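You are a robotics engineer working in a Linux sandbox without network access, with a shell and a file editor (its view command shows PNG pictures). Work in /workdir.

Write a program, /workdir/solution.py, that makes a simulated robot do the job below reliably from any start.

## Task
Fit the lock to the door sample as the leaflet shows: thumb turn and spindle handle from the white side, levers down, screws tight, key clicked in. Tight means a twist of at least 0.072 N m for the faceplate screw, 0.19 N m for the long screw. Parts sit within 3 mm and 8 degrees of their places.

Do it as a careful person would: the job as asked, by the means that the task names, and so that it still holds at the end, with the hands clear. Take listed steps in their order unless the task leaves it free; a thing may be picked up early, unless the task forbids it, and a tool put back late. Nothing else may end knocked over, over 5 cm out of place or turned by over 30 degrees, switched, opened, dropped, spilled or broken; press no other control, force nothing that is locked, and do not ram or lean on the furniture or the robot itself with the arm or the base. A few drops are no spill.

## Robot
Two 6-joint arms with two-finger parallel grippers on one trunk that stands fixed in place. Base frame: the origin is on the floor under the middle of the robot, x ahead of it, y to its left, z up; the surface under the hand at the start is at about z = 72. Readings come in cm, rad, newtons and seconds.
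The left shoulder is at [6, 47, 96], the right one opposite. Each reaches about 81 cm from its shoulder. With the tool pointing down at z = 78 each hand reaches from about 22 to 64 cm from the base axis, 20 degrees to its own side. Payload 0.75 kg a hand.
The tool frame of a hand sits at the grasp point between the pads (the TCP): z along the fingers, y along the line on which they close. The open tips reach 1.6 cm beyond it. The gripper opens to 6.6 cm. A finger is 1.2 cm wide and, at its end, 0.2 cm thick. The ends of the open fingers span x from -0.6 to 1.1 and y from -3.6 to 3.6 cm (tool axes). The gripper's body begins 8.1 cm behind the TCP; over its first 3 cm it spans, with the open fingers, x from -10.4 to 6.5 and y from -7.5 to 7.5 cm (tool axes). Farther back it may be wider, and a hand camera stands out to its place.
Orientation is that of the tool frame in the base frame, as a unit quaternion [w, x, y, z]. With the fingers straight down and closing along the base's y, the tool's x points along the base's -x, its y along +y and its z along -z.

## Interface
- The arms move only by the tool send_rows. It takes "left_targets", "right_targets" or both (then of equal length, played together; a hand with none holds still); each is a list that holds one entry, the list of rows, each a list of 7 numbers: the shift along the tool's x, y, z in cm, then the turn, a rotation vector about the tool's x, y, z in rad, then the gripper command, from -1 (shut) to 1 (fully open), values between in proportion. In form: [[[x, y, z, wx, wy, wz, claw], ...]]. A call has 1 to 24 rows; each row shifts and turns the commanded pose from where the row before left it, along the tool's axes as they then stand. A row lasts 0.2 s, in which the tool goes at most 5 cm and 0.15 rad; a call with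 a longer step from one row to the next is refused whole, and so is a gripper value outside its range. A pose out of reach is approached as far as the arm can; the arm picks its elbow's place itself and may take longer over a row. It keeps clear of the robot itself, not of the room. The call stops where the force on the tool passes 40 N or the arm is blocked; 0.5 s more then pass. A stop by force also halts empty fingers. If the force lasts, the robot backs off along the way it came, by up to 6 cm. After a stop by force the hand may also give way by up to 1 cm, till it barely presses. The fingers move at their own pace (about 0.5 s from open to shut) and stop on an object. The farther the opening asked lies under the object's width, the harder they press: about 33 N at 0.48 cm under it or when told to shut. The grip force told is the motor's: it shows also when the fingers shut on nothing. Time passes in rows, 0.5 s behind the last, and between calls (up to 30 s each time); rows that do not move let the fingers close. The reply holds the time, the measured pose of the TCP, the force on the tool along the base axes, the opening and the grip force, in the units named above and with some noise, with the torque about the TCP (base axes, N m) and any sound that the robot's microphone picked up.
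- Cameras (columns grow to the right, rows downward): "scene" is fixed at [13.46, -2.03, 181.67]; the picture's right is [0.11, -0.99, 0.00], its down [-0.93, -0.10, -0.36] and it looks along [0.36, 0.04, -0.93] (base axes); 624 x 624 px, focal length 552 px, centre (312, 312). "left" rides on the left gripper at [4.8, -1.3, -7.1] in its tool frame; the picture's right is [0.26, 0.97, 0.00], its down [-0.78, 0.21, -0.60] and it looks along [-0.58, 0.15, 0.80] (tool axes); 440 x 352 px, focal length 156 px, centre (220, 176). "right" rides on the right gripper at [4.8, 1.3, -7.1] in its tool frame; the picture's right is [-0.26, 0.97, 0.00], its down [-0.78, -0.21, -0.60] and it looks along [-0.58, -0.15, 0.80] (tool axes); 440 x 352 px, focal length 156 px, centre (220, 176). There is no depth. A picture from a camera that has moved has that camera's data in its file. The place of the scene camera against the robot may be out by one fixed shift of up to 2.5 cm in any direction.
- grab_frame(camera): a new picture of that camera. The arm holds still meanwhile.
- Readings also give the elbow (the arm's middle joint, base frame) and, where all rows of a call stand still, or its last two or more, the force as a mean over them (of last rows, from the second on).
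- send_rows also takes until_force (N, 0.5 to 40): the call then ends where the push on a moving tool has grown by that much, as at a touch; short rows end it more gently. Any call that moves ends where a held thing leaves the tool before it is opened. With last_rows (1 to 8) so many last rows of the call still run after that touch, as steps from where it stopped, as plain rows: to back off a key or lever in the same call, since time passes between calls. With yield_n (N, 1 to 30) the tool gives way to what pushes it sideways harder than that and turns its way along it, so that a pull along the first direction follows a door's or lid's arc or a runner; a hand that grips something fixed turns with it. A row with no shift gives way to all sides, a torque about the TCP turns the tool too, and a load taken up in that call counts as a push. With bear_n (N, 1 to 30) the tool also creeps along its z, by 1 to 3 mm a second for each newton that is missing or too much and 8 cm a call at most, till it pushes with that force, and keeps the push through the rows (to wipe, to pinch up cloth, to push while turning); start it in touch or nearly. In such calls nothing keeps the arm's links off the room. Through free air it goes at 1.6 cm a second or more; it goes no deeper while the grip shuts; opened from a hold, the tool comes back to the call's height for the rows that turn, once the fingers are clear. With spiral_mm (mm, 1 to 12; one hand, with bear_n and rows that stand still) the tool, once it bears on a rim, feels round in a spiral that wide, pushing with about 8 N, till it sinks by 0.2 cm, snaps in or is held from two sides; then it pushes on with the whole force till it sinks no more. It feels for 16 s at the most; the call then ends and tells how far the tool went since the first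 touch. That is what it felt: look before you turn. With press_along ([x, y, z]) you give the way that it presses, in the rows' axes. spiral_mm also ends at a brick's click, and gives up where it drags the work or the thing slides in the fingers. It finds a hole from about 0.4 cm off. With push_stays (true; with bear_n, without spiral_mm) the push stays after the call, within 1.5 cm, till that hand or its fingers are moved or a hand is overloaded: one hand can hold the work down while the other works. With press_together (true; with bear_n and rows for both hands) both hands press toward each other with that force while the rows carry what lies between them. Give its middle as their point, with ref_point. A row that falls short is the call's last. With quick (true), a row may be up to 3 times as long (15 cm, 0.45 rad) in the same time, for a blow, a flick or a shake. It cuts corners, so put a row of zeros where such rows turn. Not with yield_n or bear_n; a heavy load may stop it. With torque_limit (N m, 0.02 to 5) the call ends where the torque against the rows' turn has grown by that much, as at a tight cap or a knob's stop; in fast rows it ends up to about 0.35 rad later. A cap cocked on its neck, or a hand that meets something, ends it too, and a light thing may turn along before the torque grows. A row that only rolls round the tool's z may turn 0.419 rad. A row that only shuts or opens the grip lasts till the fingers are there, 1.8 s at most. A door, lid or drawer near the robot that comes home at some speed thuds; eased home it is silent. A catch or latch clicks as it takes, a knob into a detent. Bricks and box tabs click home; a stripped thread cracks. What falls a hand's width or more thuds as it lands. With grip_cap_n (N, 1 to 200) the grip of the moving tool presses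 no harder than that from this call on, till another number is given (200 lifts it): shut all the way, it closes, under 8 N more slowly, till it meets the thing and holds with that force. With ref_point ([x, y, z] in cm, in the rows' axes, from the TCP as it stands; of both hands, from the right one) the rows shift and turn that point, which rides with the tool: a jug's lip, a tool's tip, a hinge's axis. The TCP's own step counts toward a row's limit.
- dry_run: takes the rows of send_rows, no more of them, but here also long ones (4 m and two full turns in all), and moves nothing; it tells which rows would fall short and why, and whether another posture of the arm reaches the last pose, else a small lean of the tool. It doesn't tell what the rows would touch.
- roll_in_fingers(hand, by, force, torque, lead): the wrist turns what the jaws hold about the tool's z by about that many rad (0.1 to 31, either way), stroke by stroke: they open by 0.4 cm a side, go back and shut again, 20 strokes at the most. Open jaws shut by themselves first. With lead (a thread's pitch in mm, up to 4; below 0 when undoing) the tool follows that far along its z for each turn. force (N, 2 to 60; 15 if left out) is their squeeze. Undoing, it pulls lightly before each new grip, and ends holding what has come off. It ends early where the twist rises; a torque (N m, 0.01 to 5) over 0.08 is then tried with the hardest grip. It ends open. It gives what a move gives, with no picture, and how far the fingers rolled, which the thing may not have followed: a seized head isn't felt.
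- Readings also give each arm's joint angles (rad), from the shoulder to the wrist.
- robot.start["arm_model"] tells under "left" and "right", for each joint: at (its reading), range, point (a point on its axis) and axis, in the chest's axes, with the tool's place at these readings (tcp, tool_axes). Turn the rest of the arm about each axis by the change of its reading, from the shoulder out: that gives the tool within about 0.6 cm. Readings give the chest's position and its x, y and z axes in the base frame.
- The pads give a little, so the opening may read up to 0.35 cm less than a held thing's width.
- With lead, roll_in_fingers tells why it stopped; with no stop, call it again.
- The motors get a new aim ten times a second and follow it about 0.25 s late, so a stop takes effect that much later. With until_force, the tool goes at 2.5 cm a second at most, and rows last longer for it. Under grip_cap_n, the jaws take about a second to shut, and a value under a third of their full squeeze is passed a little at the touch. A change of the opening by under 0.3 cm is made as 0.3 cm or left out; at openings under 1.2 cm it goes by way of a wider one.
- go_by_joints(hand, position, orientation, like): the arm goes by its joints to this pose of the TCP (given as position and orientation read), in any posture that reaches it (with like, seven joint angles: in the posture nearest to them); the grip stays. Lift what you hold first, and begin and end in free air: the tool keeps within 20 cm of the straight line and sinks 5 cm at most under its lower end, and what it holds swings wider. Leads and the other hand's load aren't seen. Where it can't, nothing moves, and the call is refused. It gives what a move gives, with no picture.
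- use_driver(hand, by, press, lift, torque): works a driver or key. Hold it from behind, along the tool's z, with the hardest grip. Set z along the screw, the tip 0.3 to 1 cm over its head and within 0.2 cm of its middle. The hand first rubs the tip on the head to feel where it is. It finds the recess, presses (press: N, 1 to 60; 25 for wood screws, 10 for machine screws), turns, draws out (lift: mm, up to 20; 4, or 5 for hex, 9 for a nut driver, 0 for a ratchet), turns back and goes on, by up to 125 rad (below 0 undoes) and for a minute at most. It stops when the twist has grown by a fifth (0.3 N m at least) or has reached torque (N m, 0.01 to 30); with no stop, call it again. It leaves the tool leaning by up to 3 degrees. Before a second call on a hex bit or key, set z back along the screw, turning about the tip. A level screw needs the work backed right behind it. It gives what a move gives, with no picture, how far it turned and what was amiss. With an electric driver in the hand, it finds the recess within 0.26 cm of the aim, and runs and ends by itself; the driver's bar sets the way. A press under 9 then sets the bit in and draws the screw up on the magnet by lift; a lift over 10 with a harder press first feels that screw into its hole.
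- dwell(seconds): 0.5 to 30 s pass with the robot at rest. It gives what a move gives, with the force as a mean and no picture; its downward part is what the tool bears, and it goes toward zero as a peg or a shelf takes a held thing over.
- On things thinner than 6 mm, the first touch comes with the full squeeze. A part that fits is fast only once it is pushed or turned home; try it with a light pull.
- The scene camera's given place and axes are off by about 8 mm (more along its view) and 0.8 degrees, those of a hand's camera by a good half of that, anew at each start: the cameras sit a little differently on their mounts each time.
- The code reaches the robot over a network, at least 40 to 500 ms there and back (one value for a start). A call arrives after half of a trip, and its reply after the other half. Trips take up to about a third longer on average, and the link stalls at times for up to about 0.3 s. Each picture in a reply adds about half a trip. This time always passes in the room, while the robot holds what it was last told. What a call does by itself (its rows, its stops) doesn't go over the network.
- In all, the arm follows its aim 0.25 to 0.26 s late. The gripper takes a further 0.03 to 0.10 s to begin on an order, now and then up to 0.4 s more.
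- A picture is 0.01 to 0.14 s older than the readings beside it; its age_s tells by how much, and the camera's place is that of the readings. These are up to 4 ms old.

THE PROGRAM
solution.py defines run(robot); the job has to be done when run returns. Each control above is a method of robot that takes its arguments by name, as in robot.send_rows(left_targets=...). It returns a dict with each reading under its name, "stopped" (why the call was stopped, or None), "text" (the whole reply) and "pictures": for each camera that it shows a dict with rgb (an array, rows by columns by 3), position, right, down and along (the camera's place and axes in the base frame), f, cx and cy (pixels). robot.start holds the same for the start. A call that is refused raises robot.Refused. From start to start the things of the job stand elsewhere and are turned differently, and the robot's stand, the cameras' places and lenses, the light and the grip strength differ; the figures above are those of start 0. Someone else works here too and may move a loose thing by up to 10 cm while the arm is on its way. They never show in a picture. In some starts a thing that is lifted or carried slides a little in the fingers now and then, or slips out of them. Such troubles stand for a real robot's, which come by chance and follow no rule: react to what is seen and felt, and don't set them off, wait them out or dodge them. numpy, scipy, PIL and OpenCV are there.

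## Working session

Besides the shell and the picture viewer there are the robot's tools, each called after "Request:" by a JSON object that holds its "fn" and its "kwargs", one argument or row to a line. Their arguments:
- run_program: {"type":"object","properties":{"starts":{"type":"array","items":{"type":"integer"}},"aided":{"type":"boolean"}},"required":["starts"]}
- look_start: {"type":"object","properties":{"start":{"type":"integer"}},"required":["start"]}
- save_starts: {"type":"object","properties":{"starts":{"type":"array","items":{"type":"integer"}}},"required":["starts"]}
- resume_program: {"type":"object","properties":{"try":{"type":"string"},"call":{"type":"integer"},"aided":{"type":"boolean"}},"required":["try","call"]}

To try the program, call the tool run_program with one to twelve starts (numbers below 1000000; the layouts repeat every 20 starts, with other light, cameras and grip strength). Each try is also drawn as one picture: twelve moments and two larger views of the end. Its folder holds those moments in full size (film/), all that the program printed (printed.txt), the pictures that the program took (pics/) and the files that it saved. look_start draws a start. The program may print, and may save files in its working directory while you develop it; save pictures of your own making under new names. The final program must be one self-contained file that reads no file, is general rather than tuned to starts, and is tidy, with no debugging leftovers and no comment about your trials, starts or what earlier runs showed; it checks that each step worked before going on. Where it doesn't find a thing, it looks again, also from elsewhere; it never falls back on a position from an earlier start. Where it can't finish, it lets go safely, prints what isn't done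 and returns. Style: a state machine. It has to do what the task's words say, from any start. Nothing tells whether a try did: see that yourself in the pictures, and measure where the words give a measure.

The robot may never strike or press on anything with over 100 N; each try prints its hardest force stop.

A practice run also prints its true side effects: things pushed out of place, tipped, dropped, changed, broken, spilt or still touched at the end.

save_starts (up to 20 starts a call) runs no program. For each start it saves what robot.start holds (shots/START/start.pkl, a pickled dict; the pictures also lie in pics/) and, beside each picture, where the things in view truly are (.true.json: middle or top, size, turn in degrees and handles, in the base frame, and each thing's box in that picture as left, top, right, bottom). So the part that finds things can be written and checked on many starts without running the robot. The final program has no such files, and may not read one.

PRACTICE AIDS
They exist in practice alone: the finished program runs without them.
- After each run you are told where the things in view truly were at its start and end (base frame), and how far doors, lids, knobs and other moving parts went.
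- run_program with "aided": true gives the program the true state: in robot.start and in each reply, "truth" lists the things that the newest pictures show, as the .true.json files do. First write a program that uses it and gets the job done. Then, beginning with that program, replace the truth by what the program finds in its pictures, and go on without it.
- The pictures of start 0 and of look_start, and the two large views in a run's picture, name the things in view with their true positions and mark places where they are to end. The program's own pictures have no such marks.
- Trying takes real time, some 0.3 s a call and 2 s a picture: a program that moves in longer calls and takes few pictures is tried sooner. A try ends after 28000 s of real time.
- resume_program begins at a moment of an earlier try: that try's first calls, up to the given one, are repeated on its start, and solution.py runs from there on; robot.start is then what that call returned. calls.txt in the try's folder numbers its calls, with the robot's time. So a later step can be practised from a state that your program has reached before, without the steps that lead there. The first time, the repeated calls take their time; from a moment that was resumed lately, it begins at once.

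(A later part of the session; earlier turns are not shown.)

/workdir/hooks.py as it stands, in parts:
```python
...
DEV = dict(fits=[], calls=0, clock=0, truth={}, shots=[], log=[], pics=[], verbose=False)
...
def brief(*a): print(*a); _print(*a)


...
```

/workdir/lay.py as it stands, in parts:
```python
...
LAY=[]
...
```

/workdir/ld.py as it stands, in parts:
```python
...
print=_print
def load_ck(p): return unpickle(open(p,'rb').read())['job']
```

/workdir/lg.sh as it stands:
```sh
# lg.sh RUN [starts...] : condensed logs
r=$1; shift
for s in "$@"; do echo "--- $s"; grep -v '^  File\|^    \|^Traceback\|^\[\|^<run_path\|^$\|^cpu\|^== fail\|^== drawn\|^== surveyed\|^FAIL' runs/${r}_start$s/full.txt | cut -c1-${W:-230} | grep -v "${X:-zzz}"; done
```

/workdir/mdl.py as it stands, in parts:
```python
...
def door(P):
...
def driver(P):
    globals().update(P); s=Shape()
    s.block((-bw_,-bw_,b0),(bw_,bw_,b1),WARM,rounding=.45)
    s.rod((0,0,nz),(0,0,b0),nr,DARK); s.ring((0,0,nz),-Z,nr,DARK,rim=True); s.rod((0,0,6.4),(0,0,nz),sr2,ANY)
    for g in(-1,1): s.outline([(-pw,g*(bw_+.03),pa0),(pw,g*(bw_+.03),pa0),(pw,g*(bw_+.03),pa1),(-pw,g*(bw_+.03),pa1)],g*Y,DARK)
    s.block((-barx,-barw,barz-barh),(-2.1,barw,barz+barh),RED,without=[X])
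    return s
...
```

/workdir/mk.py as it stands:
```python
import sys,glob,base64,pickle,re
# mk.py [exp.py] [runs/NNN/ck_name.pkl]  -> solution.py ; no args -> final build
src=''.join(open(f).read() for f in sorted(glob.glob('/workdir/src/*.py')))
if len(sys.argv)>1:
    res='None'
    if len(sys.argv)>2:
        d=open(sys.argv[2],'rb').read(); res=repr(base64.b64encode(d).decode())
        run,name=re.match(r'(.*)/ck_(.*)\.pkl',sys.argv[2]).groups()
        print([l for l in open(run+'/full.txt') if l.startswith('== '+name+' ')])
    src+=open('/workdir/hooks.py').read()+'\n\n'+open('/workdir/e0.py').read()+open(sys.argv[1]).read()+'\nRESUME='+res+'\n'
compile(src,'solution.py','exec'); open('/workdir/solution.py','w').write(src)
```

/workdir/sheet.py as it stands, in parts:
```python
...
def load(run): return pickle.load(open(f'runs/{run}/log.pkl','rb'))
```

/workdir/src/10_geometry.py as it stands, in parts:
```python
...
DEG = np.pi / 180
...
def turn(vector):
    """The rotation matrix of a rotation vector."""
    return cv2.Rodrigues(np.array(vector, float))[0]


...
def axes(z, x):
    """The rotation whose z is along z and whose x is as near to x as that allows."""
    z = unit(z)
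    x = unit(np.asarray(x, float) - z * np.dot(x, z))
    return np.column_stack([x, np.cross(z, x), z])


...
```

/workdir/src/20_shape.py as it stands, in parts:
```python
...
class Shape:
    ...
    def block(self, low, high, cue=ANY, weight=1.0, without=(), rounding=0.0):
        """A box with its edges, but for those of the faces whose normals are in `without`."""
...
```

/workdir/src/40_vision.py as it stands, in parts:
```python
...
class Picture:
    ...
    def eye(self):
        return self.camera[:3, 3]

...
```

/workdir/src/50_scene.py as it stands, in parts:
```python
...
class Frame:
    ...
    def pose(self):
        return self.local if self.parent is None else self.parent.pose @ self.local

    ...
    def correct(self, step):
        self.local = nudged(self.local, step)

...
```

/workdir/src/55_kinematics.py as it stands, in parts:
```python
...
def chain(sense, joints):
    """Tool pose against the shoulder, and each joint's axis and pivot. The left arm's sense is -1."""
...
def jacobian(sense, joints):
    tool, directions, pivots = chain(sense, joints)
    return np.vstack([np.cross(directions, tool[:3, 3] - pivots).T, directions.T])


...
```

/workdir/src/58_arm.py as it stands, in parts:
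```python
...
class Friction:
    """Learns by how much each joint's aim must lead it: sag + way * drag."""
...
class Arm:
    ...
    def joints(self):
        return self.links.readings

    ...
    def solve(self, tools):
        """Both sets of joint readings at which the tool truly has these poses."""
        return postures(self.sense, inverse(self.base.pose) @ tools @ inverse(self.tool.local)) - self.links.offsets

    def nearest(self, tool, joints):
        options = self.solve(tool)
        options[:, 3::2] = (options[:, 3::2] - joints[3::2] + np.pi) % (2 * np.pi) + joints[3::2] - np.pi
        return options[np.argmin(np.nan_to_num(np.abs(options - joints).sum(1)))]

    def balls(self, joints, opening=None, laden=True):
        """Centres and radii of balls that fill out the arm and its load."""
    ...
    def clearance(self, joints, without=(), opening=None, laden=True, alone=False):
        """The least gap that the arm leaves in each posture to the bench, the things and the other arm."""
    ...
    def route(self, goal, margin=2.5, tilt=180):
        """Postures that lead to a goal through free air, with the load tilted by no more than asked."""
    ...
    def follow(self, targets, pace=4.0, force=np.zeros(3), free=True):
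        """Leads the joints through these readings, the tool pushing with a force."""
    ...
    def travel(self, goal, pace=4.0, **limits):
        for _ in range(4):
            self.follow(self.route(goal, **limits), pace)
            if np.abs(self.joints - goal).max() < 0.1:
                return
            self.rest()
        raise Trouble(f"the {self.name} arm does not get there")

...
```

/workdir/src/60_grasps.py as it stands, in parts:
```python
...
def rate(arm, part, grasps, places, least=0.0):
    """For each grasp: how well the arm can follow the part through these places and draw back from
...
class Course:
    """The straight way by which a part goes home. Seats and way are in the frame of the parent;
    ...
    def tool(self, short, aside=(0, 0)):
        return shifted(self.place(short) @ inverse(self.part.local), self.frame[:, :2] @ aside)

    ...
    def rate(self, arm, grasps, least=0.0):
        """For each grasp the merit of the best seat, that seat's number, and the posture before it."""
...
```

```bash
cd /workdir && cat src/80_steps.py; cat ed.py ld.py
```

```text
# ----------------------------------------------------------------------------
# The steps of the leaflet.
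# ----------------------------------------------------------------------------

class Job(Bench):
    def door_points(self, xs=(-12, 0, 12), zs=(12, DOOR_TOP)):
        return place(self.door.pose, [(x, y, z) for x in xs for y in (-2, 2) for z in zs])

    def gauge_door(self):
        """Both arms look at the door from their side, which also shows them their own errors."""
        for arm in self.scene.arms:
            for direction, distance in (((0.3, 0.6 * arm.sense, -0.7), 22), ((0.1, 0.9 * arm.sense, -0.3), 20)):
                self.watch(arm, self.door_points(), direction, distance)
                if not self.see([arm], self.door):
                    raise Trouble("the door sample is not where it was")
            self.park(arm)

    def shift_door(self, shift):
        door, arm = self.door, self.nearer(self.door)
        merits, joints = rate(arm, door, door.grasps, [shifted(door.pose, shift + 6 * unit(shift)), door.pose])
        for choice in best_of(merits, 1):
            self.take(arm, door, door.grasps[choice], joints[choice, -1])
            door.play = None
            arm.haul(shifted(arm.tool.pose, shift), 25, force=4)
            arm.rest()
            self.let_go(arm)
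            self.note(door, pose(np.r_[door.pose[:2, 3], BENCH], turn(Z * heading(door.pose))), 0.4, 3)
            self.park(arm)
            return self.gauge_door()
        raise Trouble("the hands find no way to shift the door sample")

    def draw_door(self):
        """Draws the door sample nearer if its far end is at the limit of an arm's reach."""
        far = place(self.door.pose, PILOT_X * X)
        beyond = max(np.linalg.norm((far - arm.shoulder[:3, 3])[:2]) - reach for arm, reach in ((self.left, 77), (self.right, 75)))
        if beyond > 1:
            self.shift_door(-X * min(1.3 * beyond, 11))

    def return_door(self):
        away = (self.door_place - self.door.pose[:3, 3]) * [1, 1, 0]
        if np.linalg.norm(away) > 4.6:
            self.shift_door(away - 2 * unit(away))

    # Putting in

    def oversee(self, course, distance):
        """Has the free arm watch the part and its hole, if it can, across the view of the hand that bears it."""
        eye, way = course.part.bearer.other, course.way
        balls = course.part.shape.balls(course.place(course.entry + 1))[:, :3]
        hole = place(course.place(course.entry), course.tip)
        across = unit(np.cross(way, hole - eye.other.camera.pose[:3, 3]))
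        across *= np.sign(across @ (hole - eye.shoulder[:3, 3]))
        direction = across + 0.5 * way if way[2] < -0.5 else (0.8, 0.3 * way[1], -0.5)
        near = balls[np.linalg.norm(balls - hole, axis=1) < 0.8 * distance]
        try:
            self.watch(eye, np.vstack([near[::len(near) // 8 + 1], hole + np.outer((-2, 0, 0, 2), X)]), direction, distance)
        except Trouble:
            return []
        return [eye]

    def glance(self, course, eyes):
        """The hand that bears the part, and those that watch, see how it stands to the door."""
        marks = [self.door] * (course.parent.parent is self.door) + [course.parent]
        if self.lock.parent is self.door and course.way[2] < -0.5 and self.door in marks:
            marks.insert(1, self.lock)
        self.check_hold(course.part.bearer, eyes, marks)

    def creep(self, course, eyes, beyond, aside=(0, 0)):
        """Takes aim from 1 cm off and goes on slowly, one way, as if the tip went in by so much."""
        arm = course.part.bearer
        if course.short < course.entry + 0.3:
            arm.lean(course.tool(course.entry + 0.3, aside), -course.way)
        arm.line(course.tool(course.entry + 1, aside))
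        self.glance(course, eyes)
        for short in (0.6, 0.25):
            arm.follow(arm.track([course.tool(course.entry + short, aside)]))
        arm.follow(arm.track([course.tool(course.entry - beyond, aside)]), pace=0.06, free=False)

    def enter(self, course, eyes, beyond):
        """Creeps up to the hole, time and again, until the tip goes in. Where a good aim fails, it aims aside."""
        aims = [(0, 0), (0, 0), (0, 0.07), (0, -0.07), (0.07, 0), (-0.07, 0), (0, 0.14), (0, -0.14)]
        self.glance(course, eyes)
        for _ in range(16):
            self.creep(course, eyes, beyond, aims[0])
            if course.short < course.entry - 0.55 * beyond:
                return
            if np.linalg.norm(course.miss()[:2] - aims[0]) < 0.09:
                aims.append(aims.pop(0))
        raise Trouble(f"the {course.part.name} does not go in")

    def stir(self, course, radius, force):
        """Leans the part on what stops it, leads it twice round its way and rocks it about that."""
        arm, tools = course.part.bearer, []
        axis = pose(place(course.part.pose, course.tip), course.frame)
        for share in np.linspace(0, 1, 25)[1:]:
            size, angle = radius * np.sin(np.pi * share) ** 0.5, 4 * np.pi * share
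            step = pose((size * np.cos(angle), size * np.sin(angle), 0.15), turn(Z * size * 0.2 * np.sin(1.5 * angle)))
            tools.append(axis @ step @ inverse(axis) @ arm.tool.pose)
        arm.target = arm.joints
        arm.follow(arm.track(tools), pace=0.6, force=force * course.way, free=False)

    def bear(self, course, stride, force):
        """Aims the part a stride further and pushes on it; a hand that backs the work pushes back."""
        arm = course.part.bearer
        if arm.other.backing is not None:
            arm.other.lean(arm.other.backing, -course.way, -min(force + 1, 9) * course.way)
        arm.lean(course.tool(course.short - stride), course.way, force * course.way)

    def slide(self, course, near, limit=5.0, longest=0.8):
        """Slides a part that has gone in on to within `near` of its seat, and stirs it where it sticks."""
        stride, force, patience = 0.3, 0.5, 3.0
        while course.short > near and patience > 0:
            before, most = course.short, limit * (0.6 if patience == 3 else 1)
            self.bear(course, stride, force)
            gain = before - course.short
            if gain < 0.08 and force >= most:
                force *= 0.7
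                self.stir(course, 0.3 - 0.05 * patience, force)
                patience -= 0.2 if before - course.short > 0.1 else 1
            force = np.clip(force + np.clip(1.5 - 2 * gain / stride, -1, 1.5), 0, most)
            stride = np.clip(1.3 * gain + 0.1, 0.1, min(longest, course.short + 0.2))
        return course.short <= near

    def press(self, course, forces):
        """Pushes on a part by one force after the other, until it clicks or strays; tells whether it clicked."""
        clicks = self.scene.clicks
        for force in forces:
            self.bear(course, 0.1, force)
            if self.scene.clicks > clicks or np.linalg.norm(course.miss()[:2]) > 0.3 + 0.02 * force:
                break
        return self.scene.clicks > clicks

    def send_home(self, course, eyes, limit):
        """Slides and presses a part on by a force up to a limit, and sees whether it is home."""
        arm = course.part.bearer
        if self.slide(course, 0.45, limit):
            self.press(course, np.linspace(0, limit, 5)[1:])
        if arm.other.backing is not None:
            self.bear(course, 0, limit / 2)
        self.bear(course, 0, 0)
        self.door.loosen(lying(self.door.pose, 0.2, 0.7))
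        self.see([arm, *eyes], self.door, course.parent, course.part)
        return course.short < 0.15

    def fit_lock(self):
        arm, lock = self.left, self.lock
        course = Course(lock, self.door, [pose(DOOR_TOP * Z)], -Z, (0, 0, -7.4), 7.1, hover=3.5)
        self.fetch(arm, course, lift=6, tilt=20)
        eyes = self.oversee(course, 17)
        self.enter(course, eyes, 0.6)
        if not self.slide(course, 0.6, longest=1.2):
            raise Trouble("the lock sticks in its mortise")
        self.door.shape = door_shape(lock_in=True)
        for radius in (0.15, 0.2, 0.25, 0.3, 0.3):
            self.bear(course, 0.3, 2)
            self.stir(course, radius, 3)
            self.let_go(arm, self.door)
            self.door.loosen(lying(self.door.pose, 0.1, 0.4))
            lock.reset(self.door, pose((DOOR_TOP + 0.15) * Z), doubt([0.1, 0.1, 0.15], [1, 0.6, 0.5]))
            if self.see([arm, *eyes], self.door, lock) and course.short + 11 * abs(lock.local[2, 0]) < 0.19:
                return self.scene.tie(lock, self.door, course.place(0), doubt([0.1, 0.08, 0.02], [0.5, 0.1, 0.3]))
            self.take(arm, lock, lock.taken, arm.joints)
        raise Trouble("the faceplate does not lie flush")

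    def set_screw(self, screw, x):
        arm, length = self.right, screw.shape.length
        seats = spun(pose((x, 0, DOOR_TOP + PROUD + 0.2)))
        course = Course(screw, self.door, seats, -Z, -length * Z, length - PROUD - 0.2, hover=2)
        self.fetch(arm, course, lift=length - 0.5, tilt=60)
        eyes = self.oversee(course, 11)
        for _ in range(6):
            self.enter(course, eyes, 0.4)
            if arm.haul(course.tool(0), 1.5, stride=0.6) < 0.5:
                break
        else:
            raise Trouble(f"the {screw.name} does not go in")
        self.let_go(arm, self.door)
        screw.reset(self.door, pose((x, 0, DOOR_TOP + PROUD)), doubt(0.03, [1, 1, 0]))
        if not self.see([arm, *eyes], self.door, screw):
            raise Trouble(f"the {screw.name} does not stand in its hole")

    def drive(self, screw):
        """Sets the bit on a screw and bears on it, which starts the motor, until the clutch clicks."""
        arm = self.right
        course = Course(self.driver, screw, spun(np.eye(4)), -Z, (0, 0, 0), 0, hover=3)
        self.fetch(arm, course, lift=8, tilt=25)
        eyes = self.oversee(course, 12)
        self.glance(course, eyes)
        for _ in range(10):
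            self.creep(course, eyes, 0.25)
            for depth in (0.5, 0.75, 1.0, 1.25):
                if course.short < 0.4 - depth:
                    arm.follow(arm.track([course.tool(-depth)]), pace=0.06, free=False)
            if np.linalg.norm(course.miss()[:2]) < 0.13 and self.press(course, (2, 4, 7, 10, 13) + (16,) * 8):
                if course.short < -0.3 and not self.press(course, (16, 16)):
                    break
        else:
            raise Trouble(f"the {screw.name} is not tight")
        self.draw_bit(course)
        screw.reset(self.door, pose((*screw.local[:2, 3], DOOR_TOP + 0.4)), doubt(0.03, [1, 1, 0]))

    def draw_bit(self, course):
        """Pulls lightly and turns back by degrees, as the twist that is left clamps the bit in the recess."""
        arm, seated, short = self.right, self.driver.pose, course.short
        for angle in np.arange(0, 18, 1.5):
            arm.lean(nudged(seated, np.r_[0.8 * Z, angle * DEG * Z]) @ inverse(self.driver.local), Z)
            if course.short > short + 0.45:
                break
        arm.line(shifted(arm.tool.pose, 4 * Z), free=False)

    def stow_driver(self):
        arm = self.right
        seats = [pose(0.6 * Z, turn(Z * angle * DEG)) for angle in (0, -9, 9, -18, 18)]
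        course = Course(self.driver, self.block, seats, -Z, (0, 0, 0), 6.4)
        self.fetch(arm, course, lift=8, tilt=25)
        self.enter(course, [], 0.6)
        self.slide(course, 0.2, longest=1.2)
        self.let_go(arm)

    def fit_level(self, arm, course, lift, distance, back):
        """Puts a part in along a level way and presses it home, if need be against the other hand."""
        self.fetch(arm, course, lift)
        eyes = self.oversee(course, distance)
        self.enter(course, eyes, 0.55)
        if back is not self.door or not self.send_home(course, eyes, 6.5):
            self.brace(arm.other, back, course.part.pose[:3, 3])
            self.send_home(course, [], 11 if back is self.door else 6)
            self.unbrace(arm.other)
        self.let_go(arm, self.door)
        self.see([arm, *eyes], self.door, course.part)

    def fit_cylinder(self):
        course = Course(self.cylinder, self.door, [pose((CYLINDER_X, 0, HOLE_HEIGHT))], -Y, (-0.8, -3.1, 0), 6.02)
        self.fit_level(self.left, course, 3, 14, self.door)

    def fit_spindle(self):
        course = Course(self.spindle, self.door, [pose((SPINDLE_X, PLATE_FACE, HOLE_HEIGHT))], -Y, -SPINDLE * Y, SPINDLE)
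        self.fit_level(self.left, course, 6, 14, self.door)
        self.spindle.play = doubt([0.03, 0.5, 0.03], 2)

    def fit_socket(self):
        course = Course(self.socket, self.spindle, [pose(-2 * PLATE_FACE * Y, turn(np.pi * Z))], Y, (0, 0, 0), 1.76)
        self.fit_level(self.right, course, 6, 12, self.spindle)

    def fit_key(self):
        course = Course(self.key, self.cylinder, [pose(-3.1 * Y)], Y, 2.6 * Y, 2.6)
        self.fit_level(self.right, course, 3, 10, self.door)
def sub(f,a,b,n=1):
    f=f if '.' in f else __import__('glob').glob('/workdir/src/%s*'%f)[0]
    s=open(f).read(); assert s.count(a)>=1,(f,a); open(f,'w').write(s.replace(a,b) if n==0 else s.replace(a,b,n))
def cut(f,a,b,new):
    f=f if '.' in f else __import__('glob').glob('/workdir/src/%s*'%f)[0]
    s=open(f).read(); i=s.index(a); j=len(s) if b is None else s.index(b,i+1); open(f,'w').write(s[:i]+new+s[j:])
import glob,sys
exec(''.join(open(f).read() for f in sorted(glob.glob('/workdir/src/*.py')))+open('/workdir/hooks.py').read(),globals())
print=_print
def load_ck(p): return unpickle(open(p,'rb').read())['job']
```

```bash
cd /workdir && W=260 bash lg.sh 071 40 41 44 | tail -120
```

```text
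--- 40
 took l lock w3.58 -72/30u q[0.3 0.7 1.8 1.7 0.8 0.7]
 enter [ 0.13 -0.02 -0.39] [ 0.04 -0.11  0.61] -90/30u
 slide 6.05@0(1,-1) 5.26@0(1,-1) 4.63@0(0,-0) 4.29@0(0,-0) 4.03@1(-0,0) 3.32@2(0,-1) 2.05@1(0,-1) 0.90@0(0,0) 0.37@0(1,2)
 stirred 0.15 -> [ 0.02  0.19 -0.02]
 lock at [0.11 0.01 0.03 | 0.3 -0.0 0.2]
  [74] stopped in row 5 (left hand): the force on the tool passed its limit at 40 N (the readings are from after the stop) (hand on the other arm); the commanded pose is now the measured one
 TROUBLE c75 stopped in row 5 (left hand): the force on the tool passed its limit at 40 N (the readings are from after the stop) (hand on the other arm); the commanded pose is now the measured one
--- 41
 took l lock w3.58 -68/20d q[ 0.4  0.7  1.9 -1.  -0.9  0.5]
 enter [-0.07 -0.04  0.12] [0.04 0.03 0.63] -89/20d
 slide 6.14@0(0,0) 5.83@0(-0,1) 5.48@0(0,1) 4.90@0(-0,1) 4.26@0(-0,0) 3.50@0(-0,0) 2.54@0(-1,0) 1.50@0(0,1) 0.53@0(1,-0)
 stirred 0.15 -> [ 0.05  0.03 -0.01]
 lock at [0.00 -0.01 0.13 | -0.3 -0.1 -0.1]
== lock  call 74  t=145.7  cpu 25
 took r near screw w0.78 -6/30d q[ 0.7  0.6  2.3  0.8 -0.9 -0.2]
  fit37 c94 rl near screw 0.68/103 [-0.34 -0.12 0.07 | -0.8 2.5 0.5] chi 1.6 SHIFT(0.59)
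 enter [ 0.11  0.2  -0.11] [ 0.2   0.06 -0.02] 26/30d
  fit43 c101 rl near screw 0.68/101 [-0.35 -0.14 0.11 | 0.1 2.2 0.3] chi 1.7 SHIFT(0.54)
 enter [ 0.09  0.09 -0.2 ] [ 0.16  0.01 -0.11] 25/28d
 enter [ 0.07  0.1  -0.21] [0.07 0.06 0.21] 25/28d
 enter [-0.01 -0.01 -0.23] [-0.   -0.06  0.21] 26/28d
 enter [-0.03  0.07 -0.28] [0.07 0.09 0.19] 26/28d
 enter [-0.03 -0.1  -0.26] [ 0.04 -0.04  0.17] 25/28d
 enter [ 0.09  0.07 -0.16] [ 0.1  -0.04  0.19] 26/28d
 enter [-0.04  0.09 -0.25] [-0.06 -0.01  0.32] 25/29d
 haul left 0.04
== screw0  call 156  t=309.5  cpu 76
 took r far screw w0.78 -51/30d q[ 0.7  0.7  1.9  1.8 -1.2 -0.6]
 enter [-0.06  0.04 -0.09] [-0.13  0.09  0.85] 62/31d
 haul left -0.04
== screws  call 188  t=377.3  cpu 93
 took r driver w4.34 23/9u q[0.1 0.6 2.1 2.7 1.  0.1]
 enter [ 0.16  0.1  -0.31] [-0.03 -0.06  0.06] 108/9u
  [222] heard: click
 press -0.11@2(-1,0) -0.13@4(-1,-0) -0.22@7(-0,-0) -0.35@10(-0,-0) -0.53@13(-0,-0) -0.82@16(1,-0)
 press -0.82@16(1,-0) -0.82@16(1,-0)
 draw_bit -0.39@0(-1,-0) 0.60@0(-1,-3)
  fit132 c233 rl driver 0.75/174 [-0.23 0.06 0.12 | 0.7 0.7 9.5] chi 2.3 SHIFT(0.53)
 enter [-0.05  0.02  0.04] [-0.05 -0.06  0.07] 58/10u
  [246] heard: click
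 press -0.20@2(-1,0) -0.22@4(-1,-0) -0.25@7(-1,0) -0.36@10(-1,0) -0.50@13(-1,0) -0.68@16(-1,1) -0.68@16(-1,0)
 press -0.68@16(-1,1) -0.68@16(-1,0)
 draw_bit -0.15@0(-2,1)
  fit143 c253 r driver 0.73/66 [0.28 0.14 0.01 | 0.6 -1.1 0.1] chi 0.2 SHIFT(0.52)
 enter [-0.01  0.02 -0.12] [-0.1  -0.08  0.78] 30/10u
 slide 5.16@1(-1,-0) 4.40@0(-1,-0) 3.20@0(-1,-0) 1.97@0(-2,-0) 0.70@0(-1,-1) 0.05@0(1,-1)
== driven  call 270  t=542.9  cpu 134
 took l cylinder w3.14 -87/40u q[-0.1  0.8  1.8  1.1  1.   0.7]
 enter [ 0.2   0.1  -0.26] [0.07 0.04 0.39] -94/41u
 stirred 0.14999999999999997 -> [ 0.14 -0.29 -3.4 ]
 stirred 0.19999999999999998 -> [ 0.18 -0.36 -3.35]
 stirred 0.25 -> [ 0.16 -0.31 -3.24]
 slide 5.26@1(0,0) 4.77@0(1,0) 4.15@0(1,0) 3.49@0(1,0) 3.40@0(2,-2) 3.40@1(2,-2) 3.41@3(2,-2) 3.40@4(2,-2) 3.39@4(2,-3) 3.38@5(2,-3) 3.36@7(2,-3) 3.32@6(2,-4) 3.31@7(2,-4)
  fit162 c320 lr cylinder 0.62/180 [-0.14 0.17 0.25 | -1.9 0.4 -2.3] chi 1.3 SHIFT(0.34)
 seat [-0.02 -0.   -3.52] [[48.3, 0.0, 85.3], [52.0, -5.0, 81.2], [50.0, 30.6, 73.0]]
 stirred 0.14999999999999997 -> [ 0.02 -0.48 -3.42]
 stirred 0.19999999999999998 -> [-0.25  0.14 -1.95]
 slide 3.47@1(1,-5) 3.46@2(1,-6) 3.44@3(1,-6) 3.43@4(1,-5) 3.42@6(1,-6) 3.42@7(1,-6) 3.36@6(0,-6) 3.35@6(1,-6) 3.34@8(1,-6) 3.33@9(1,-6) 3.33@10(1,-6) 3.32@11(1,-6) 1.46@9(-2,1) 0.41@8(-2,1)
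  [367] left hand out of reach, approached as far as the arm can: row 1 (row 1: the arm would meet the other arm; short by 1.0 cm and 0.017 rad)
 press 0.23@3(-1,0) -0.13@6(-2,0) -0.29@8(-1,0)
Refused: it found no way there; nothing moved
--- 44
 took r door sample w3.86 -0/70d q[ 0.9  0.7  1.  -0.3  1.2  1. ]
 haul left -0.09
 took l lock w3.56 -116/30u q[0.4 1.  1.2 1.  1.4 1. ]
 enter [-0.08 -0.02  0.17] [-0.02  0.01  0.68] -90/29u
 stirred 0.14999999999999997 -> [-0.14 -0.48 -5.24]
 stirred 0.16 -> [-0.01 -0.59 -4.22]
 stirred 0.17 -> [-0.01 -0.79 -4.11]
 stirred 0.18 -> [-0.01 -0.84 -4.1 ]
 stirred 0.23 -> [-0.02 -0.9  -4.11]
 stirred 0.28 -> [-0.07 -1.   -4.01]
 slide 6.29@0(-1,0) 6.13@1(-1,-0) 5.96@1(-1,-0) 5.70@2(-2,-1) 5.54@2(-2,-1) 5.53@3(-2,-1) 5.51@3(-2,-1) 5.12@3(-1,-4) 5.03@3(-1,-4) 5.03@3(-1,-4) 4.72@5(-1,-3) 4.57@4(-0,-3) 4.37@5(0,-3) 4.37@5(0,-3) 4.35@5(0,-3) 4.22@5(0,-6) 4.21@5(0,-6) 4.12@5(1,-7) 4.05@5(1
 TROUBLE c121 the lock sticks in its mortise
```

```bash
cd /workdir && W=220 bash lg.sh 071 56 | tail -22
```

```text
 haul left 0.63
  fit70 c170 rl far screw 0.63/89 [0.26 0.28 0.44 | -8.6 8.0 0.5] chi 2.8 SHIFT(0.53)
 enter [-0.14  0.01 -0.08] [-0.05 -0.17 -0.06] 46/28d
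  fit82 c181 rl far screw 0.72/92 [-0.07 -0.06 -0.04 | 0.4 0.1 0.2] chi 0.5 SHIFT(0.64)
 enter [-0.24 -0.19 -0.08] [-0.12 -0.23 -0.03] 46/29d
 enter [ 0.03  0.08 -0.13] [-0.08  0.11  0.71] 46/29d
 haul left -0.03
== screws  call 200  t=390.0  cpu 83
 took r driver w4.21 32/10u q[0.1 0.7 1.9 2.5 1.  0.2]
 enter [-0.06  0.07 -0.2 ] [0.   0.03 0.05] 97/9u
  [235] heard: click
 press -0.08@2(0,-0) -0.09@4(0,-0) -0.12@7(0,0) -0.26@10(-0,1) -0.41@13(0,1) -0.65@16(-0,2) -0.68@16(0,1)
 press -0.68@16(-0,1) -0.68@16(0,1)
 draw_bit -0.22@0(-0,2)
  fit120 c245 rl driver 0.82/183 [0.18 0.25 -0.03 | 0.9 -0.7 -0.9] chi 1.2 SHIFT(0.68)
 enter [-0.01  0.02  0.12] [ 0.05 -0.05 -0.01] 58/10u
  [257] heard: click
 press -0.15@2(-0,0) -0.18@4(0,-0) -0.23@7(1,-0) -0.36@10(0,-0) -0.55@13(-1,1) -0.75@16(0,1)
 press -0.76@16(0,1) -0.76@16(0,1)
 draw_bit -0.09@0(-1,0)
  [263] stopped in row 6 (right hand): the force on the tool passed its limit at 40 N (the readings are from after the stop); the commanded pose is now the measured one
 TROUBLE c264 stopped in row 6 (right hand): the force on the tool passed its limit at 40 N (the readings are from after the stop); the commanded pose is now the measured one
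```

```bash
cd /workdir && ls runs/071_start40 runs/071_start40/film; tail -8 runs/071_start40/calls.txt | cut -c1-400; tail -8 runs/071_start56/calls.txt | cut -c1-400
```

```text
runs/071_start40:
calls.txt
ck_drawn.pkl
ck_fail.pkl
ck_surveyed.pkl
film
film.png
fits
fits.pkl
full.txt
log.pkl
pics
printed.txt
solution.py

runs/071_start40/film:
00_0s.png
01_13s.png
02_25s.png
03_38s.png
04_51s.png
05_67s.png
06_83s.png
07_96s.png
08_115s.png
09_128s.png
10_146s.png
11_157s.png
68 145.9 s send_rows
69 147.1 s send_rows
70 148.4 s send_rows
71 149.9 s send_rows
72 150.1 s grab_frame
73 150.4 s grab_frame
74 156.1 s send_rows
75 157.0 s go_by_joints
257 509.5 s send_rows
258 510.5 s send_rows
259 511.3 s send_rows
260 513.0 s send_rows
261 514.8 s send_rows
262 520.3 s send_rows
263 522.2 s send_rows
264 523.0 s go_by_joints
```

```bash
cd /workdir && python3 -c "
import cv2,numpy as np,glob
ims=[cv2.imread(f) for f in sorted(glob.glob('runs/071_start40/film/*'))[-2:]+sorted(glob.glob('runs/071_start56/film/*'))[-2:]]
print(ims[0].shape)
cv2.imwrite('v/a.png',cv2.resize(np.vstack([np.hstack(ims[:2]),np.hstack(ims[2:])]),(1100,int(1100*ims[0].shape[0]/ims[0].shape[1]))))
"
cat > t_a.py <<'E'
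from ld import *
for s in (40,56):
    job=load_ck('runs/071_start%d/ck_fail.pkl'%s)
    for a in job.scene.arms:
        print(a.name,a.joints,a.tool.pose[:3,3],a.tool.pose[:3,2],a.tool.pose[:3,0],'clear',a.clearance(a.joints),a.clearance(a.joints,alone=True))
    L,R=job.left,job.right
    c,r=L.balls(L.joints,laden=False);d,q=R.balls(R.joints,laden=False)
    D=cdist(c,d)-r[:,None]-q; i,j=np.unravel_index(D.argmin(),D.shape); print(D.min(),i,j,len(c),c[i],d[j])
E
python3 t_a.py
```

```text
(400, 640, 3)
left [0.51 0.7  1.28 1.05 1.03 1.4 ] [48.54  5.81 90.74] [-0.11 -0.78 -0.62] [-0.1  -0.61  0.79] clear -1.726677552762535 1.7734164524078369
right [ 1.3   0.94  0.94 -1.57  1.14 -0.76] [41.27  9.57 96.79] [ 0.99  0.11 -0.12] [ 0.16 -0.46  0.87] clear -1.726677552762535 4.158335494995117
-1.226677552762535 40 0 54 [43.44 12.93 98.41] [42.47 12.7  98.48]
left [ 0.26 -0.24  1.75 -0.02  1.63  0.29] [ 33.85  39.83 108.55] [ 0.01 -0.01 -1.  ] [-1.    0.   -0.01] clear 28.956050567626953 28.956050567626953
right [0.58 0.9  0.77 1.01 0.51 1.9 ] [ 63.8   -0.56 100.62] [ 0.49  0.81 -0.32] [0.14 0.29 0.95] clear 4.386534385681152 4.386534385681152
40.793176123162986 26 36 54 [ 35.88  33.95 118.37] [ 54.2   -4.68 105.69]
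```

View /workdir/v/a.png

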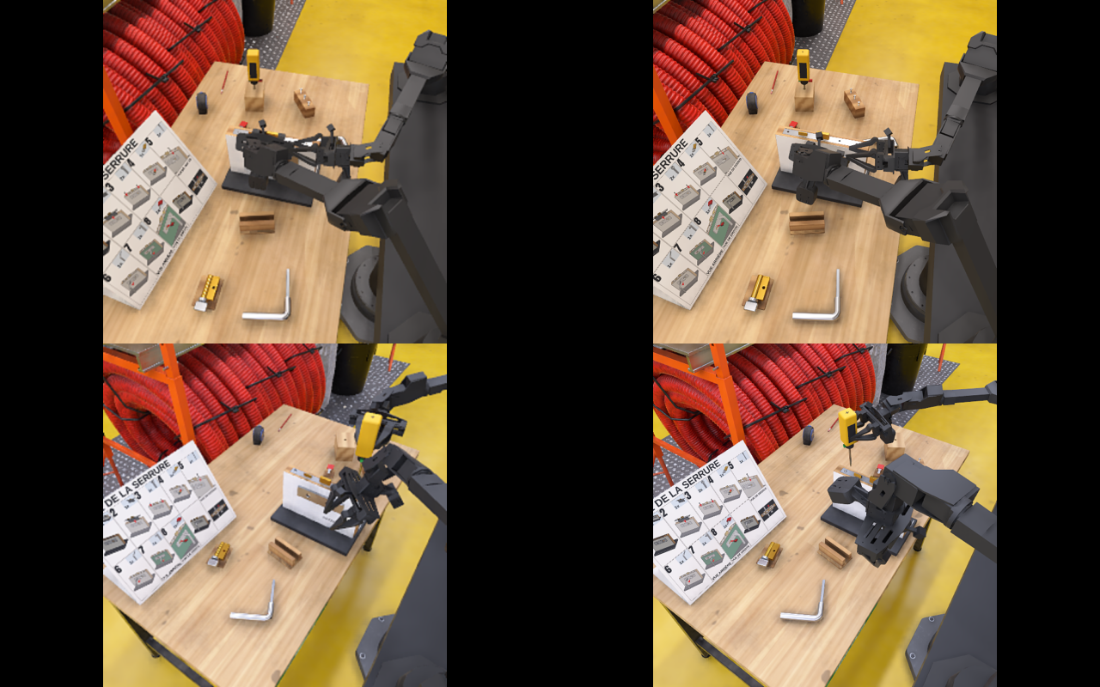

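```bash
cd /workdir && cat runs/071_start56/printed.txt | cut -c1-600; ls runs/071_start56/film; cat > t_a.py <<'E'
from ld import *
job=load_ck('runs/071_start40/ck_fail.pkl')
P=pickle.load(open('runs/071_start40/fits.pkl','rb'))
L,R=job.left,job.right
t=[p for p in P if p['arm']=='left'][-1]['tool']
qf=L.joints.copy()
q0=L.nearest(t,qf); L.links.readings=q0; L.links.correct(0)
print(q0,qf,L.clearance(q0),L.opening,R.opening)
goal=L.nearest(pose((34,40,108),axes(-Z,-X)),np.array([0.3,0.3,1.3,0,1.5,0.3]))
r=L.route(goal); print(np.array(r))
for a,b in zip([q0]+r,r): print(L.clearance(np.linspace(a,b,30)))
job=load_ck('runs/071_start56/ck_fail.pkl')
P=pickle.load(open('runs/071_start56/fits.pkl','rb'))
R=job.right; print(R.force,R.torque, job.driver.pose, job.door.pose[:3,3], job.leaflet.pose[:3,3], job.block.pose[:3,3])
print(R.nearest([p for p in P if p['arm']=='right'][-1]['tool'],R.joints), R.joints, DEV.get('course'))
E
python3 t_a.py
```

```text
FAIL develop > <lambda> > stow_driver > fetch > travel > _logged_follow > follow > send <run_path>.Trouble: stopped in row 6 (right hand): the force on the tool passed its limit at 40 N (the readings are from after the stop); the commanded pose is now the measured one
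00_0s.png
01_23s.png
02_62s.png
03_79s.png
04_103s.png
05_138s.png
06_180s.png
07_238s.png
08_295s.png
09_351s.png
10_435s.png
11_523s.png
[0.52 0.74 1.22 1.23 0.95 1.4 ] [0.51 0.7  1.28 1.05 1.03 1.4 ] 0.1670209200356565 4.97 6.6
[[ 0.31  0.62  1.39  1.18  1.03  1.59]
 [ 0.34  0.09  1.59  0.53  1.39  0.75]
 [ 0.24 -0.24  1.76  0.03  1.62  0.21]]
[0.17 0.14 0.17 0.24 0.35 0.5  0.68 0.89 1.12 1.37 1.64 1.9  2.18 2.46 2.75 3.05 3.35 3.66 3.98 4.29 4.61 4.94 5.26 5.59 5.91 6.18 6.43 6.69 6.95 7.16]
[7.16 6.71 6.23 5.8  5.43 5.13 4.84 4.55 4.31 4.07 3.88 3.72 3.67 3.75 3.94 4.19 4.46 4.83 5.18 5.58 5.81 5.95 6.16 6.37 6.65 6.92 7.23 7.55 7.87 8.24]
[ 8.24  8.67  9.11  9.57 10.04 10.52 11.   11.45 11.85 12.25 12.66 13.09 13.46 13.82 14.19 14.58 14.99 15.41 15.84 16.29 16.74 17.21 17.69 18.17 18.67 19.15 19.64 20.14
 20.64 21.15]
[ 5.   2.5 -1.6] [-0.15 -0.01  0.08] [[ 0.46 -0.89  0.04 63.76]
 [ 0.88  0.46  0.16 -1.8 ]
 [-0.16 -0.03  0.99 86.84]
 [ 0.    0.    0.    1.  ]] [51.86  5.2  71.99] [87.4 39.9 72. ] [ 61.89 -34.7   72.01]
[0.67 0.9  0.69 1.07 0.38 1.95] [0.58 0.9  0.77 1.01 0.51 1.9 ] None
```

```bash
cd /workdir && cat > solution.py <<'E'
def run(robot):
    print(robot.start['text'][:900])
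E
```

```text
(no output)
```

Request:
{"fn": "resume_program", "kwargs": {
  "try": "071_start56",
  "call": 262,
  "aided": true
}}

```text
start 56: the program ran to its end; ended at 520 s after 0 calls; force stops 0; side effects: wj lock tools power is still touched; picture: runs/072_start56/film.png
truly, at the start (base frame, cm): mortise lock middle [53.9, 23.6, 77.5], turned -98.0 degrees; lock cylinder middle [70.4, 36.3, 74.5], turned -141.0 degrees; spindle handle middle [52.6, 41.7, 72.9], turned 29.0 degrees; socket handle middle [50.1, -8.9, 72.9], turned 9.0 degrees; door key middle [60.5, -19.6, 74.4], turned -74.0 degrees; screw stand middle [46.5, -26.3, 74.2], turned -54.0 degrees; electric cross screwdriver middle [61.8, -34.7, 87.9], turned -59.0 degrees; key rest middle [60.6, -19.7, 73.0], turned -74.0 degrees; door sample middle [62.0, 5.0, 81.2], turned -90.0 degrees; way bar (green end pushed in: it drives in; red: o middle [61.4, -34.9, 82.8], slid to 0.5 (shut -0.5, open 0.5); tool block middle [61.9, -34.6, 75.5], turned -59.0 degrees
truly, at the end (base frame, cm): mortise lock middle [51.9, 5.2, 87.7], turned -89.0 degrees; lock cylinder middle [70.4, 36.3, 74.5], turned -141.0 degrees; spindle handle middle [52.6, 41.7, 72.9], turned 29.0 degrees; door key middle [60.5, -19.6, 74.4], turned -74.0 degrees; faceplate screw middle [62.0, 5.4, 89.7], turned -104.0 degrees; electric cross screwdriver middle [61.5, 5.9, 110.8], turned -29.0 degrees; way bar (green end pushed in: it drives in; red: o middle [61.4, 5.4, 105.8], slid to 0.5 (shut -0.5, open 0.5); electric cross screwdriver shaft middle [61.8, 5.7, 100.4], turned to -4670.0 degrees (shut 0.0, open 360.0); door sample middle [51.9, 5.2, 81.2], turned -89.0 degrees;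 lock holder middle [53.9, 23.6, 74.0], turned -98.0 degrees; key rest middle [60.6, -19.7, 73.0], turned -74.0 degrees
truly, parts that move: way bar (green end pushed in: it drives in; red: o slides from -5 (shut) to 5 (open) mm: 5 at the start, 5 to 5 on the way, 5 at the end; electric cross screwdriver shaft turns from 0 (shut) to 360 (open) degrees: -4670 at the start, -4670 to -4670 on the way, -4670 at the end
clock: 520.3
left_position: [33.88, 39.99, 108.37]
left_orientation: [0.003, -0.019, 1.0, 0.007]
left_contact_force: [5.1, -2.2, 1.8]
left_ft_torque: [-0.07, -0.22, 0.01]
left_grip_width: 4.95
left_grip_force: 0.0
left_joint angles: [0.257, -0.236, 0.0, 1.747, -0.016, 1.628, 0.295]
left_elbow: [4.79, 47.31, 126.6]
right_position: [60.69, 5.57, 108.9]
right_orientation: [-0.277, 0.651, 0.422, 0.567]
right_contact_force: [-11.8, -7.6, -2.8]
right_ft_torque: [0.11, -0.07, -0.17]
right_grip_width: 4.17
right_grip_force: 27.6
right_joint angles: [0.677, 0.913, 0.0, 0.548, 0.841, 0.469, 2.161]
right_elbow: [27.29, -29.87, 109.59]
left joints allow a turn about the tool's z of: [3.316, -2.618]
chest position: [0.0, 0.01, 95.98]
chest axes: [[1.0, 0.0, -0.0001], [0.0, 1.0, 0.0], [0.0001, 0.0, 1.0]]
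```

```bash
cd /workdir && cat > t_a.py <<'E'
from ld import *
job=load_ck('runs/071_start56/ck_fail.pkl')
R=job.right; qf=R.joints.copy()
R.links.readings=q0=np.array([0.677, 0.913, 0.548, 0.841, 0.469, 2.161]); R.links.correct(0)
print(R.tool.pose, job.driver.pose)
seats = [pose(0.6 * Z, turn(Z * angle * DEG)) for angle in (0, -9, 9, -18, 18)]
course = Course(job.driver, job.block, seats, -Z, (0, 0, 0), 6.4)
merit, seat, posture = course.rate(R, job.driver.held, least=-0.2)
r=R.route(posture[0],tilt=25); print(np.array(r))
for a,b in zip([q0]+r,r):
    Q=np.linspace(a,b,16); print(R.clearance(Q)); print((R.base.pose@chain(1,Q+R.links.offsets)[0]@job.driver.local)[:,:3,3].T)
E
python3 t_a.py
```

```text
[[  0.08   0.86   0.51  60.95]
 [  0.16  -0.52   0.84   4.85]
 [  0.98   0.02  -0.18 109.32]
 [  0.     0.     0.     1.  ]] [[ 0.47 -0.88 -0.02 61.83]
 [ 0.88  0.47  0.03  5.42]
 [-0.01 -0.03  1.   95.52]
 [ 0.    0.    0.    1.  ]]
[[ 0.37  0.7   1.06  1.25  0.63  1.53]
 [ 0.14  0.6   1.49  1.65  0.83  1.07]
 [-0.05  0.51  1.82  1.94  0.95  0.69]]
[ 4.53  4.06  3.89  3.87  4.36  5.21  6.29  7.47  8.64  9.84 11.07 12.33 13.54 14.72 15.67 16.07]
[[ 61.82  62.43  63.    63.52  64.    64.44  64.84  65.21  65.53  65.83  66.08  66.31  66.5   66.66  66.8   66.91]
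 [  5.42   4.08   2.73   1.39   0.04  -1.31  -2.65  -3.99  -5.32  -6.65  -7.97  -9.27 -10.57 -11.86 -13.14 -14.4 ]
 [ 95.52  94.96  94.43  93.91  93.41  92.94  92.48  92.03  91.61  91.2   90.82  90.44  90.09  89.75  89.43  89.13]]
[16.07 15.28 14.55 13.86 13.21 12.62 12.08 11.56 10.74  9.94  9.16  8.4   7.66  6.94  6.25  5.58]
[[ 66.91  66.72  66.52  66.31  66.1   65.88  65.65  65.42  65.19  64.96  64.73  64.49  64.26  64.03  63.81  63.58]
 [-14.4  -15.18 -15.94 -16.69 -17.42 -18.15 -18.87 -19.58 -20.28 -20.97 -21.66 -22.33 -23.01 -23.68 -24.34 -25.01]
 [ 89.13  88.58  88.06  87.57  87.09  86.64  86.21  85.81  85.42  85.06  84.71  84.39  84.08  83.8   83.53  83.28]]
[5.58 5.07 4.6  4.19 3.84 3.58 3.36 3.19 3.07 2.97 2.86 2.76 2.67 2.58 2.49 2.4 ]
[[ 63.58  63.49  63.39  63.29  63.19  63.08  62.97  62.86  62.75  62.63  62.51  62.39  62.26  62.13  61.99  61.85]
 [-25.01 -25.64 -26.27 -26.9  -27.53 -28.16 -28.8  -29.44 -30.08 -30.73 -31.38 -32.04 -32.7  -33.37 -34.05 -34.73]
 [ 83.28  83.12  82.97  82.83  82.7   82.56  82.44  82.32  82.2   82.09  81.98  81.88  81.78  81.69  81.6   81.51]]
```

```bash
cd /workdir && cat > t_a.py <<'E'
from ld import *
import itertools
tf=Friction().usual*Arm.STIFFNESS; print(tf)
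def ph(q,s,sense=1):
    J=jacobian(sense,q).copy(); J[:3]/=100
    return np.linalg.solve(J.T,np.array(s)*tf)[:3]
q=np.array([0.677, 0.913, 0.548, 0.841, 0.469, 2.161])
for i in range(6): print(i,ph(q,np.eye(6)[i]))
for e in (.5,.6,.7,.8,.9,1,1.2,1.5):
    q[2]=e; print(e,max(np.linalg.norm(ph(q,s)) for s in itertools.product((-1,1),repeat=6)))
import glob
for f in sorted(glob.glob('runs/07[01]*/log.pkl'))[:4]:
    prev={}
    for e in pickle.load(open(f,'rb')):
        if 'arm' in e:
            a=e['arm']; q=e['joints']
            if a in prev: print(a,q,np.sign(q-prev[a]),e['reply'].get(a+'_contact_force'),ph(q,np.sign(q-prev[a]),-1 if a=='left' else 1))
            prev[a]=q
E
python3 t_a.py; grep -l "passed its limit" runs/*/full.txt runs/*/printed.txt | head -30
```

```text
[0.1  3.84 1.59 0.07 0.3  0.02]
0 [-0.11  0.13 -0.  ]
1 [28.33 22.77  4.01]
2 [-22.48 -18.07  -8.51]
3 [-0.63 -0.75 -0.48]
4 [1.6  0.79 0.86]
5 [0.19 0.22 0.14]
0.5 80.46422313647118
0.6 60.77830625012386
0.7 48.9990230368647
0.8 41.19339459566527
0.9 35.66835221785351
1 31.57546669699432
1.2 25.98919873088897
1.5 21.18960511539105
left [ 0.39  0.51  0.97 -0.16  1.28  0.41] [-1.  1. -1.  1.  1. -1.] None [ 29.04 -11.74   9.34]
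left [ 0.26 -0.05  1.73 -0.09  1.13  0.29] [-1. -1.  1.  1. -1. -1.] None [-17.79   5.35  -4.33]
right [ 0.39  0.5   0.97 -0.16  1.28  0.41] [-1.  1. -1.  1.  1. -1.] None [28.83 11.63  9.32]
right [ 0.26 -0.06  1.74 -0.1   1.12  0.29] [-1. -1.  1.  1. -1. -1.] None [-17.77  -5.33  -4.27]
left [ 0.39  0.51  0.97 -0.16  1.27  0.41] [-1.  1. -1.  1.  1. -1.] None [ 28.88 -11.6    9.1 ]
left [ 0.26 -0.05  1.73 -0.09  1.12  0.28] [-1. -1.  1.  1. -1. -1.] None [-17.81   5.27  -4.31]
right [ 0.39  0.51  0.97 -0.16  1.28  0.41] [-1.  1. -1.  1.  1. -1.] None [28.96 11.7   9.38]
right [ 0.26 -0.05  1.73 -0.09  1.13  0.29] [-1. -1.  1.  1. -1. -1.] None [-17.8   -5.3   -4.35]
left [ 0.39  0.5   0.98 -0.16  1.28  0.42] [-1.  1. -1.  1.  1. -1.] None [ 28.56 -11.63   9.13]
left [ 0.26 -0.05  1.73 -0.09  1.13  0.28] [-1. -1.  1.  1. -1. -1.] None [-17.82   5.27  -4.33]
right [ 0.39  0.51  0.98 -0.16  1.27  0.41] [-1.  1. -1.  1.  1. -1.] None [28.71 11.63  8.97]
right [ 0.26 -0.06  1.73 -0.09  1.13  0.28] [-1. -1.  1.  1. -1. -1.] None [-17.8   -5.26  -4.37]
left [ 0.39  0.51  0.98 -0.16  1.27  0.41] [-1.  1. -1.  1.  1. -1.] None [ 28.67 -11.54   9.  ]
left [ 0.26 -0.05  1.72 -0.09  1.13  0.28] [-1. -1.  1.  1. -1. -1.] None [-17.84   5.27  -4.37]
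right [ 0.39  0.51  0.97 -0.16  1.28  0.41] [-1.  1. -1.  1.  1. -1.] None [29.   11.71  9.29]
right [ 0.26 -0.05  1.73 -0.09  1.12  0.28] [-1. -1.  1.  1. -1. -1.] None [-17.82  -5.23  -4.29]
runs/071_start40/full.txt
runs/071_start56/full.txt
runs/009_start0/printed.txt
runs/012_start2/printed.txt
runs/025_start0/printed.txt
runs/035_start0/printed.txt
runs/057_start13/printed.txt
runs/058_start13/printed.txt
runs/071_start40/printed.txt
runs/071_start56/printed.txt
```

```bash
cd /workdir && cat lay.py | head -20; python3 -c "
from lay import *
import numpy as np
for k,v in LAY.items():
    print(k,{n[:6]:tuple(np.round(v[n]['centre'][:2]).astype(int).tolist()) for n in ('door sample','socket handle','mortise lock','door key','spindle handle','screw stand') if n in v})
" 2>&1 | cut -c1-200
cat > e2.py <<'E'
def develop(job):
    for arm in job.scene.arms:
        q = lambda e: np.array([0.3, 0.913 - 0.5 * (e - 0.548), e, 0.84, 0.47, 2.0])
        arm.travel(q(1.2)); out = []
        for e in (1.1, 1.0, .9, .8, .7, .6, .5, .55, .6, .7, .8, .9, 1.0):
            try: arm.follow([q(e)], pace=1); out.append('%.2f:%.0f' % (arm.joints[2], np.linalg.norm(arm.force)))
            except Trouble as t: out.append('STOP%.2f %s' % (e, arm.measured[:3, 3]))
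        brief(' '.join(out))
E
python3 mk.py e2.py
```

```text
import json,glob,numpy as np
LAY=[]
for s in range(20):
    T={}
    for f in glob.glob('/workdir/shots/%d/pics/*.true.json'%s):
        d=json.load(open(f)); d=d['things'] if isinstance(d,dict) and 'things' in d else d
        for t in d: T[t['name']]=t
    for f in glob.glob('/workdir/runs/06[89]_start%d/log.pkl'%(s+20)): T.update(__import__('pickle').load(open(f,'rb'))[-1]['truth'])
    LAY.append(T)
if __name__=='__main__':
    for s,T in enumerate(LAY):
        def f(n,o=90):
            t=T.get(n); return '%3.0f %3.0f %4.0f'%(t['centre'][0],t['centre'][1],(t['yaw']+o+180)%360-180) if t else ' '*12
        print('%2d'%s,' | '.join([f('door sample')[:7],f('mortise lock'),f('lock cylinder'),f('cylinder rest')[7:],f('spindle handle',0),f('socket handle',0),f('door key'),f('screw stand'),f('electric cross screwdriver'),f('leaflet')]))
Traceback (most recent call last):
  File "<string>", line 4, in <module>
    for k,v in LAY.items():
               ^^^^^^^^^
AttributeError: 'list' object has no attribute 'items'
```

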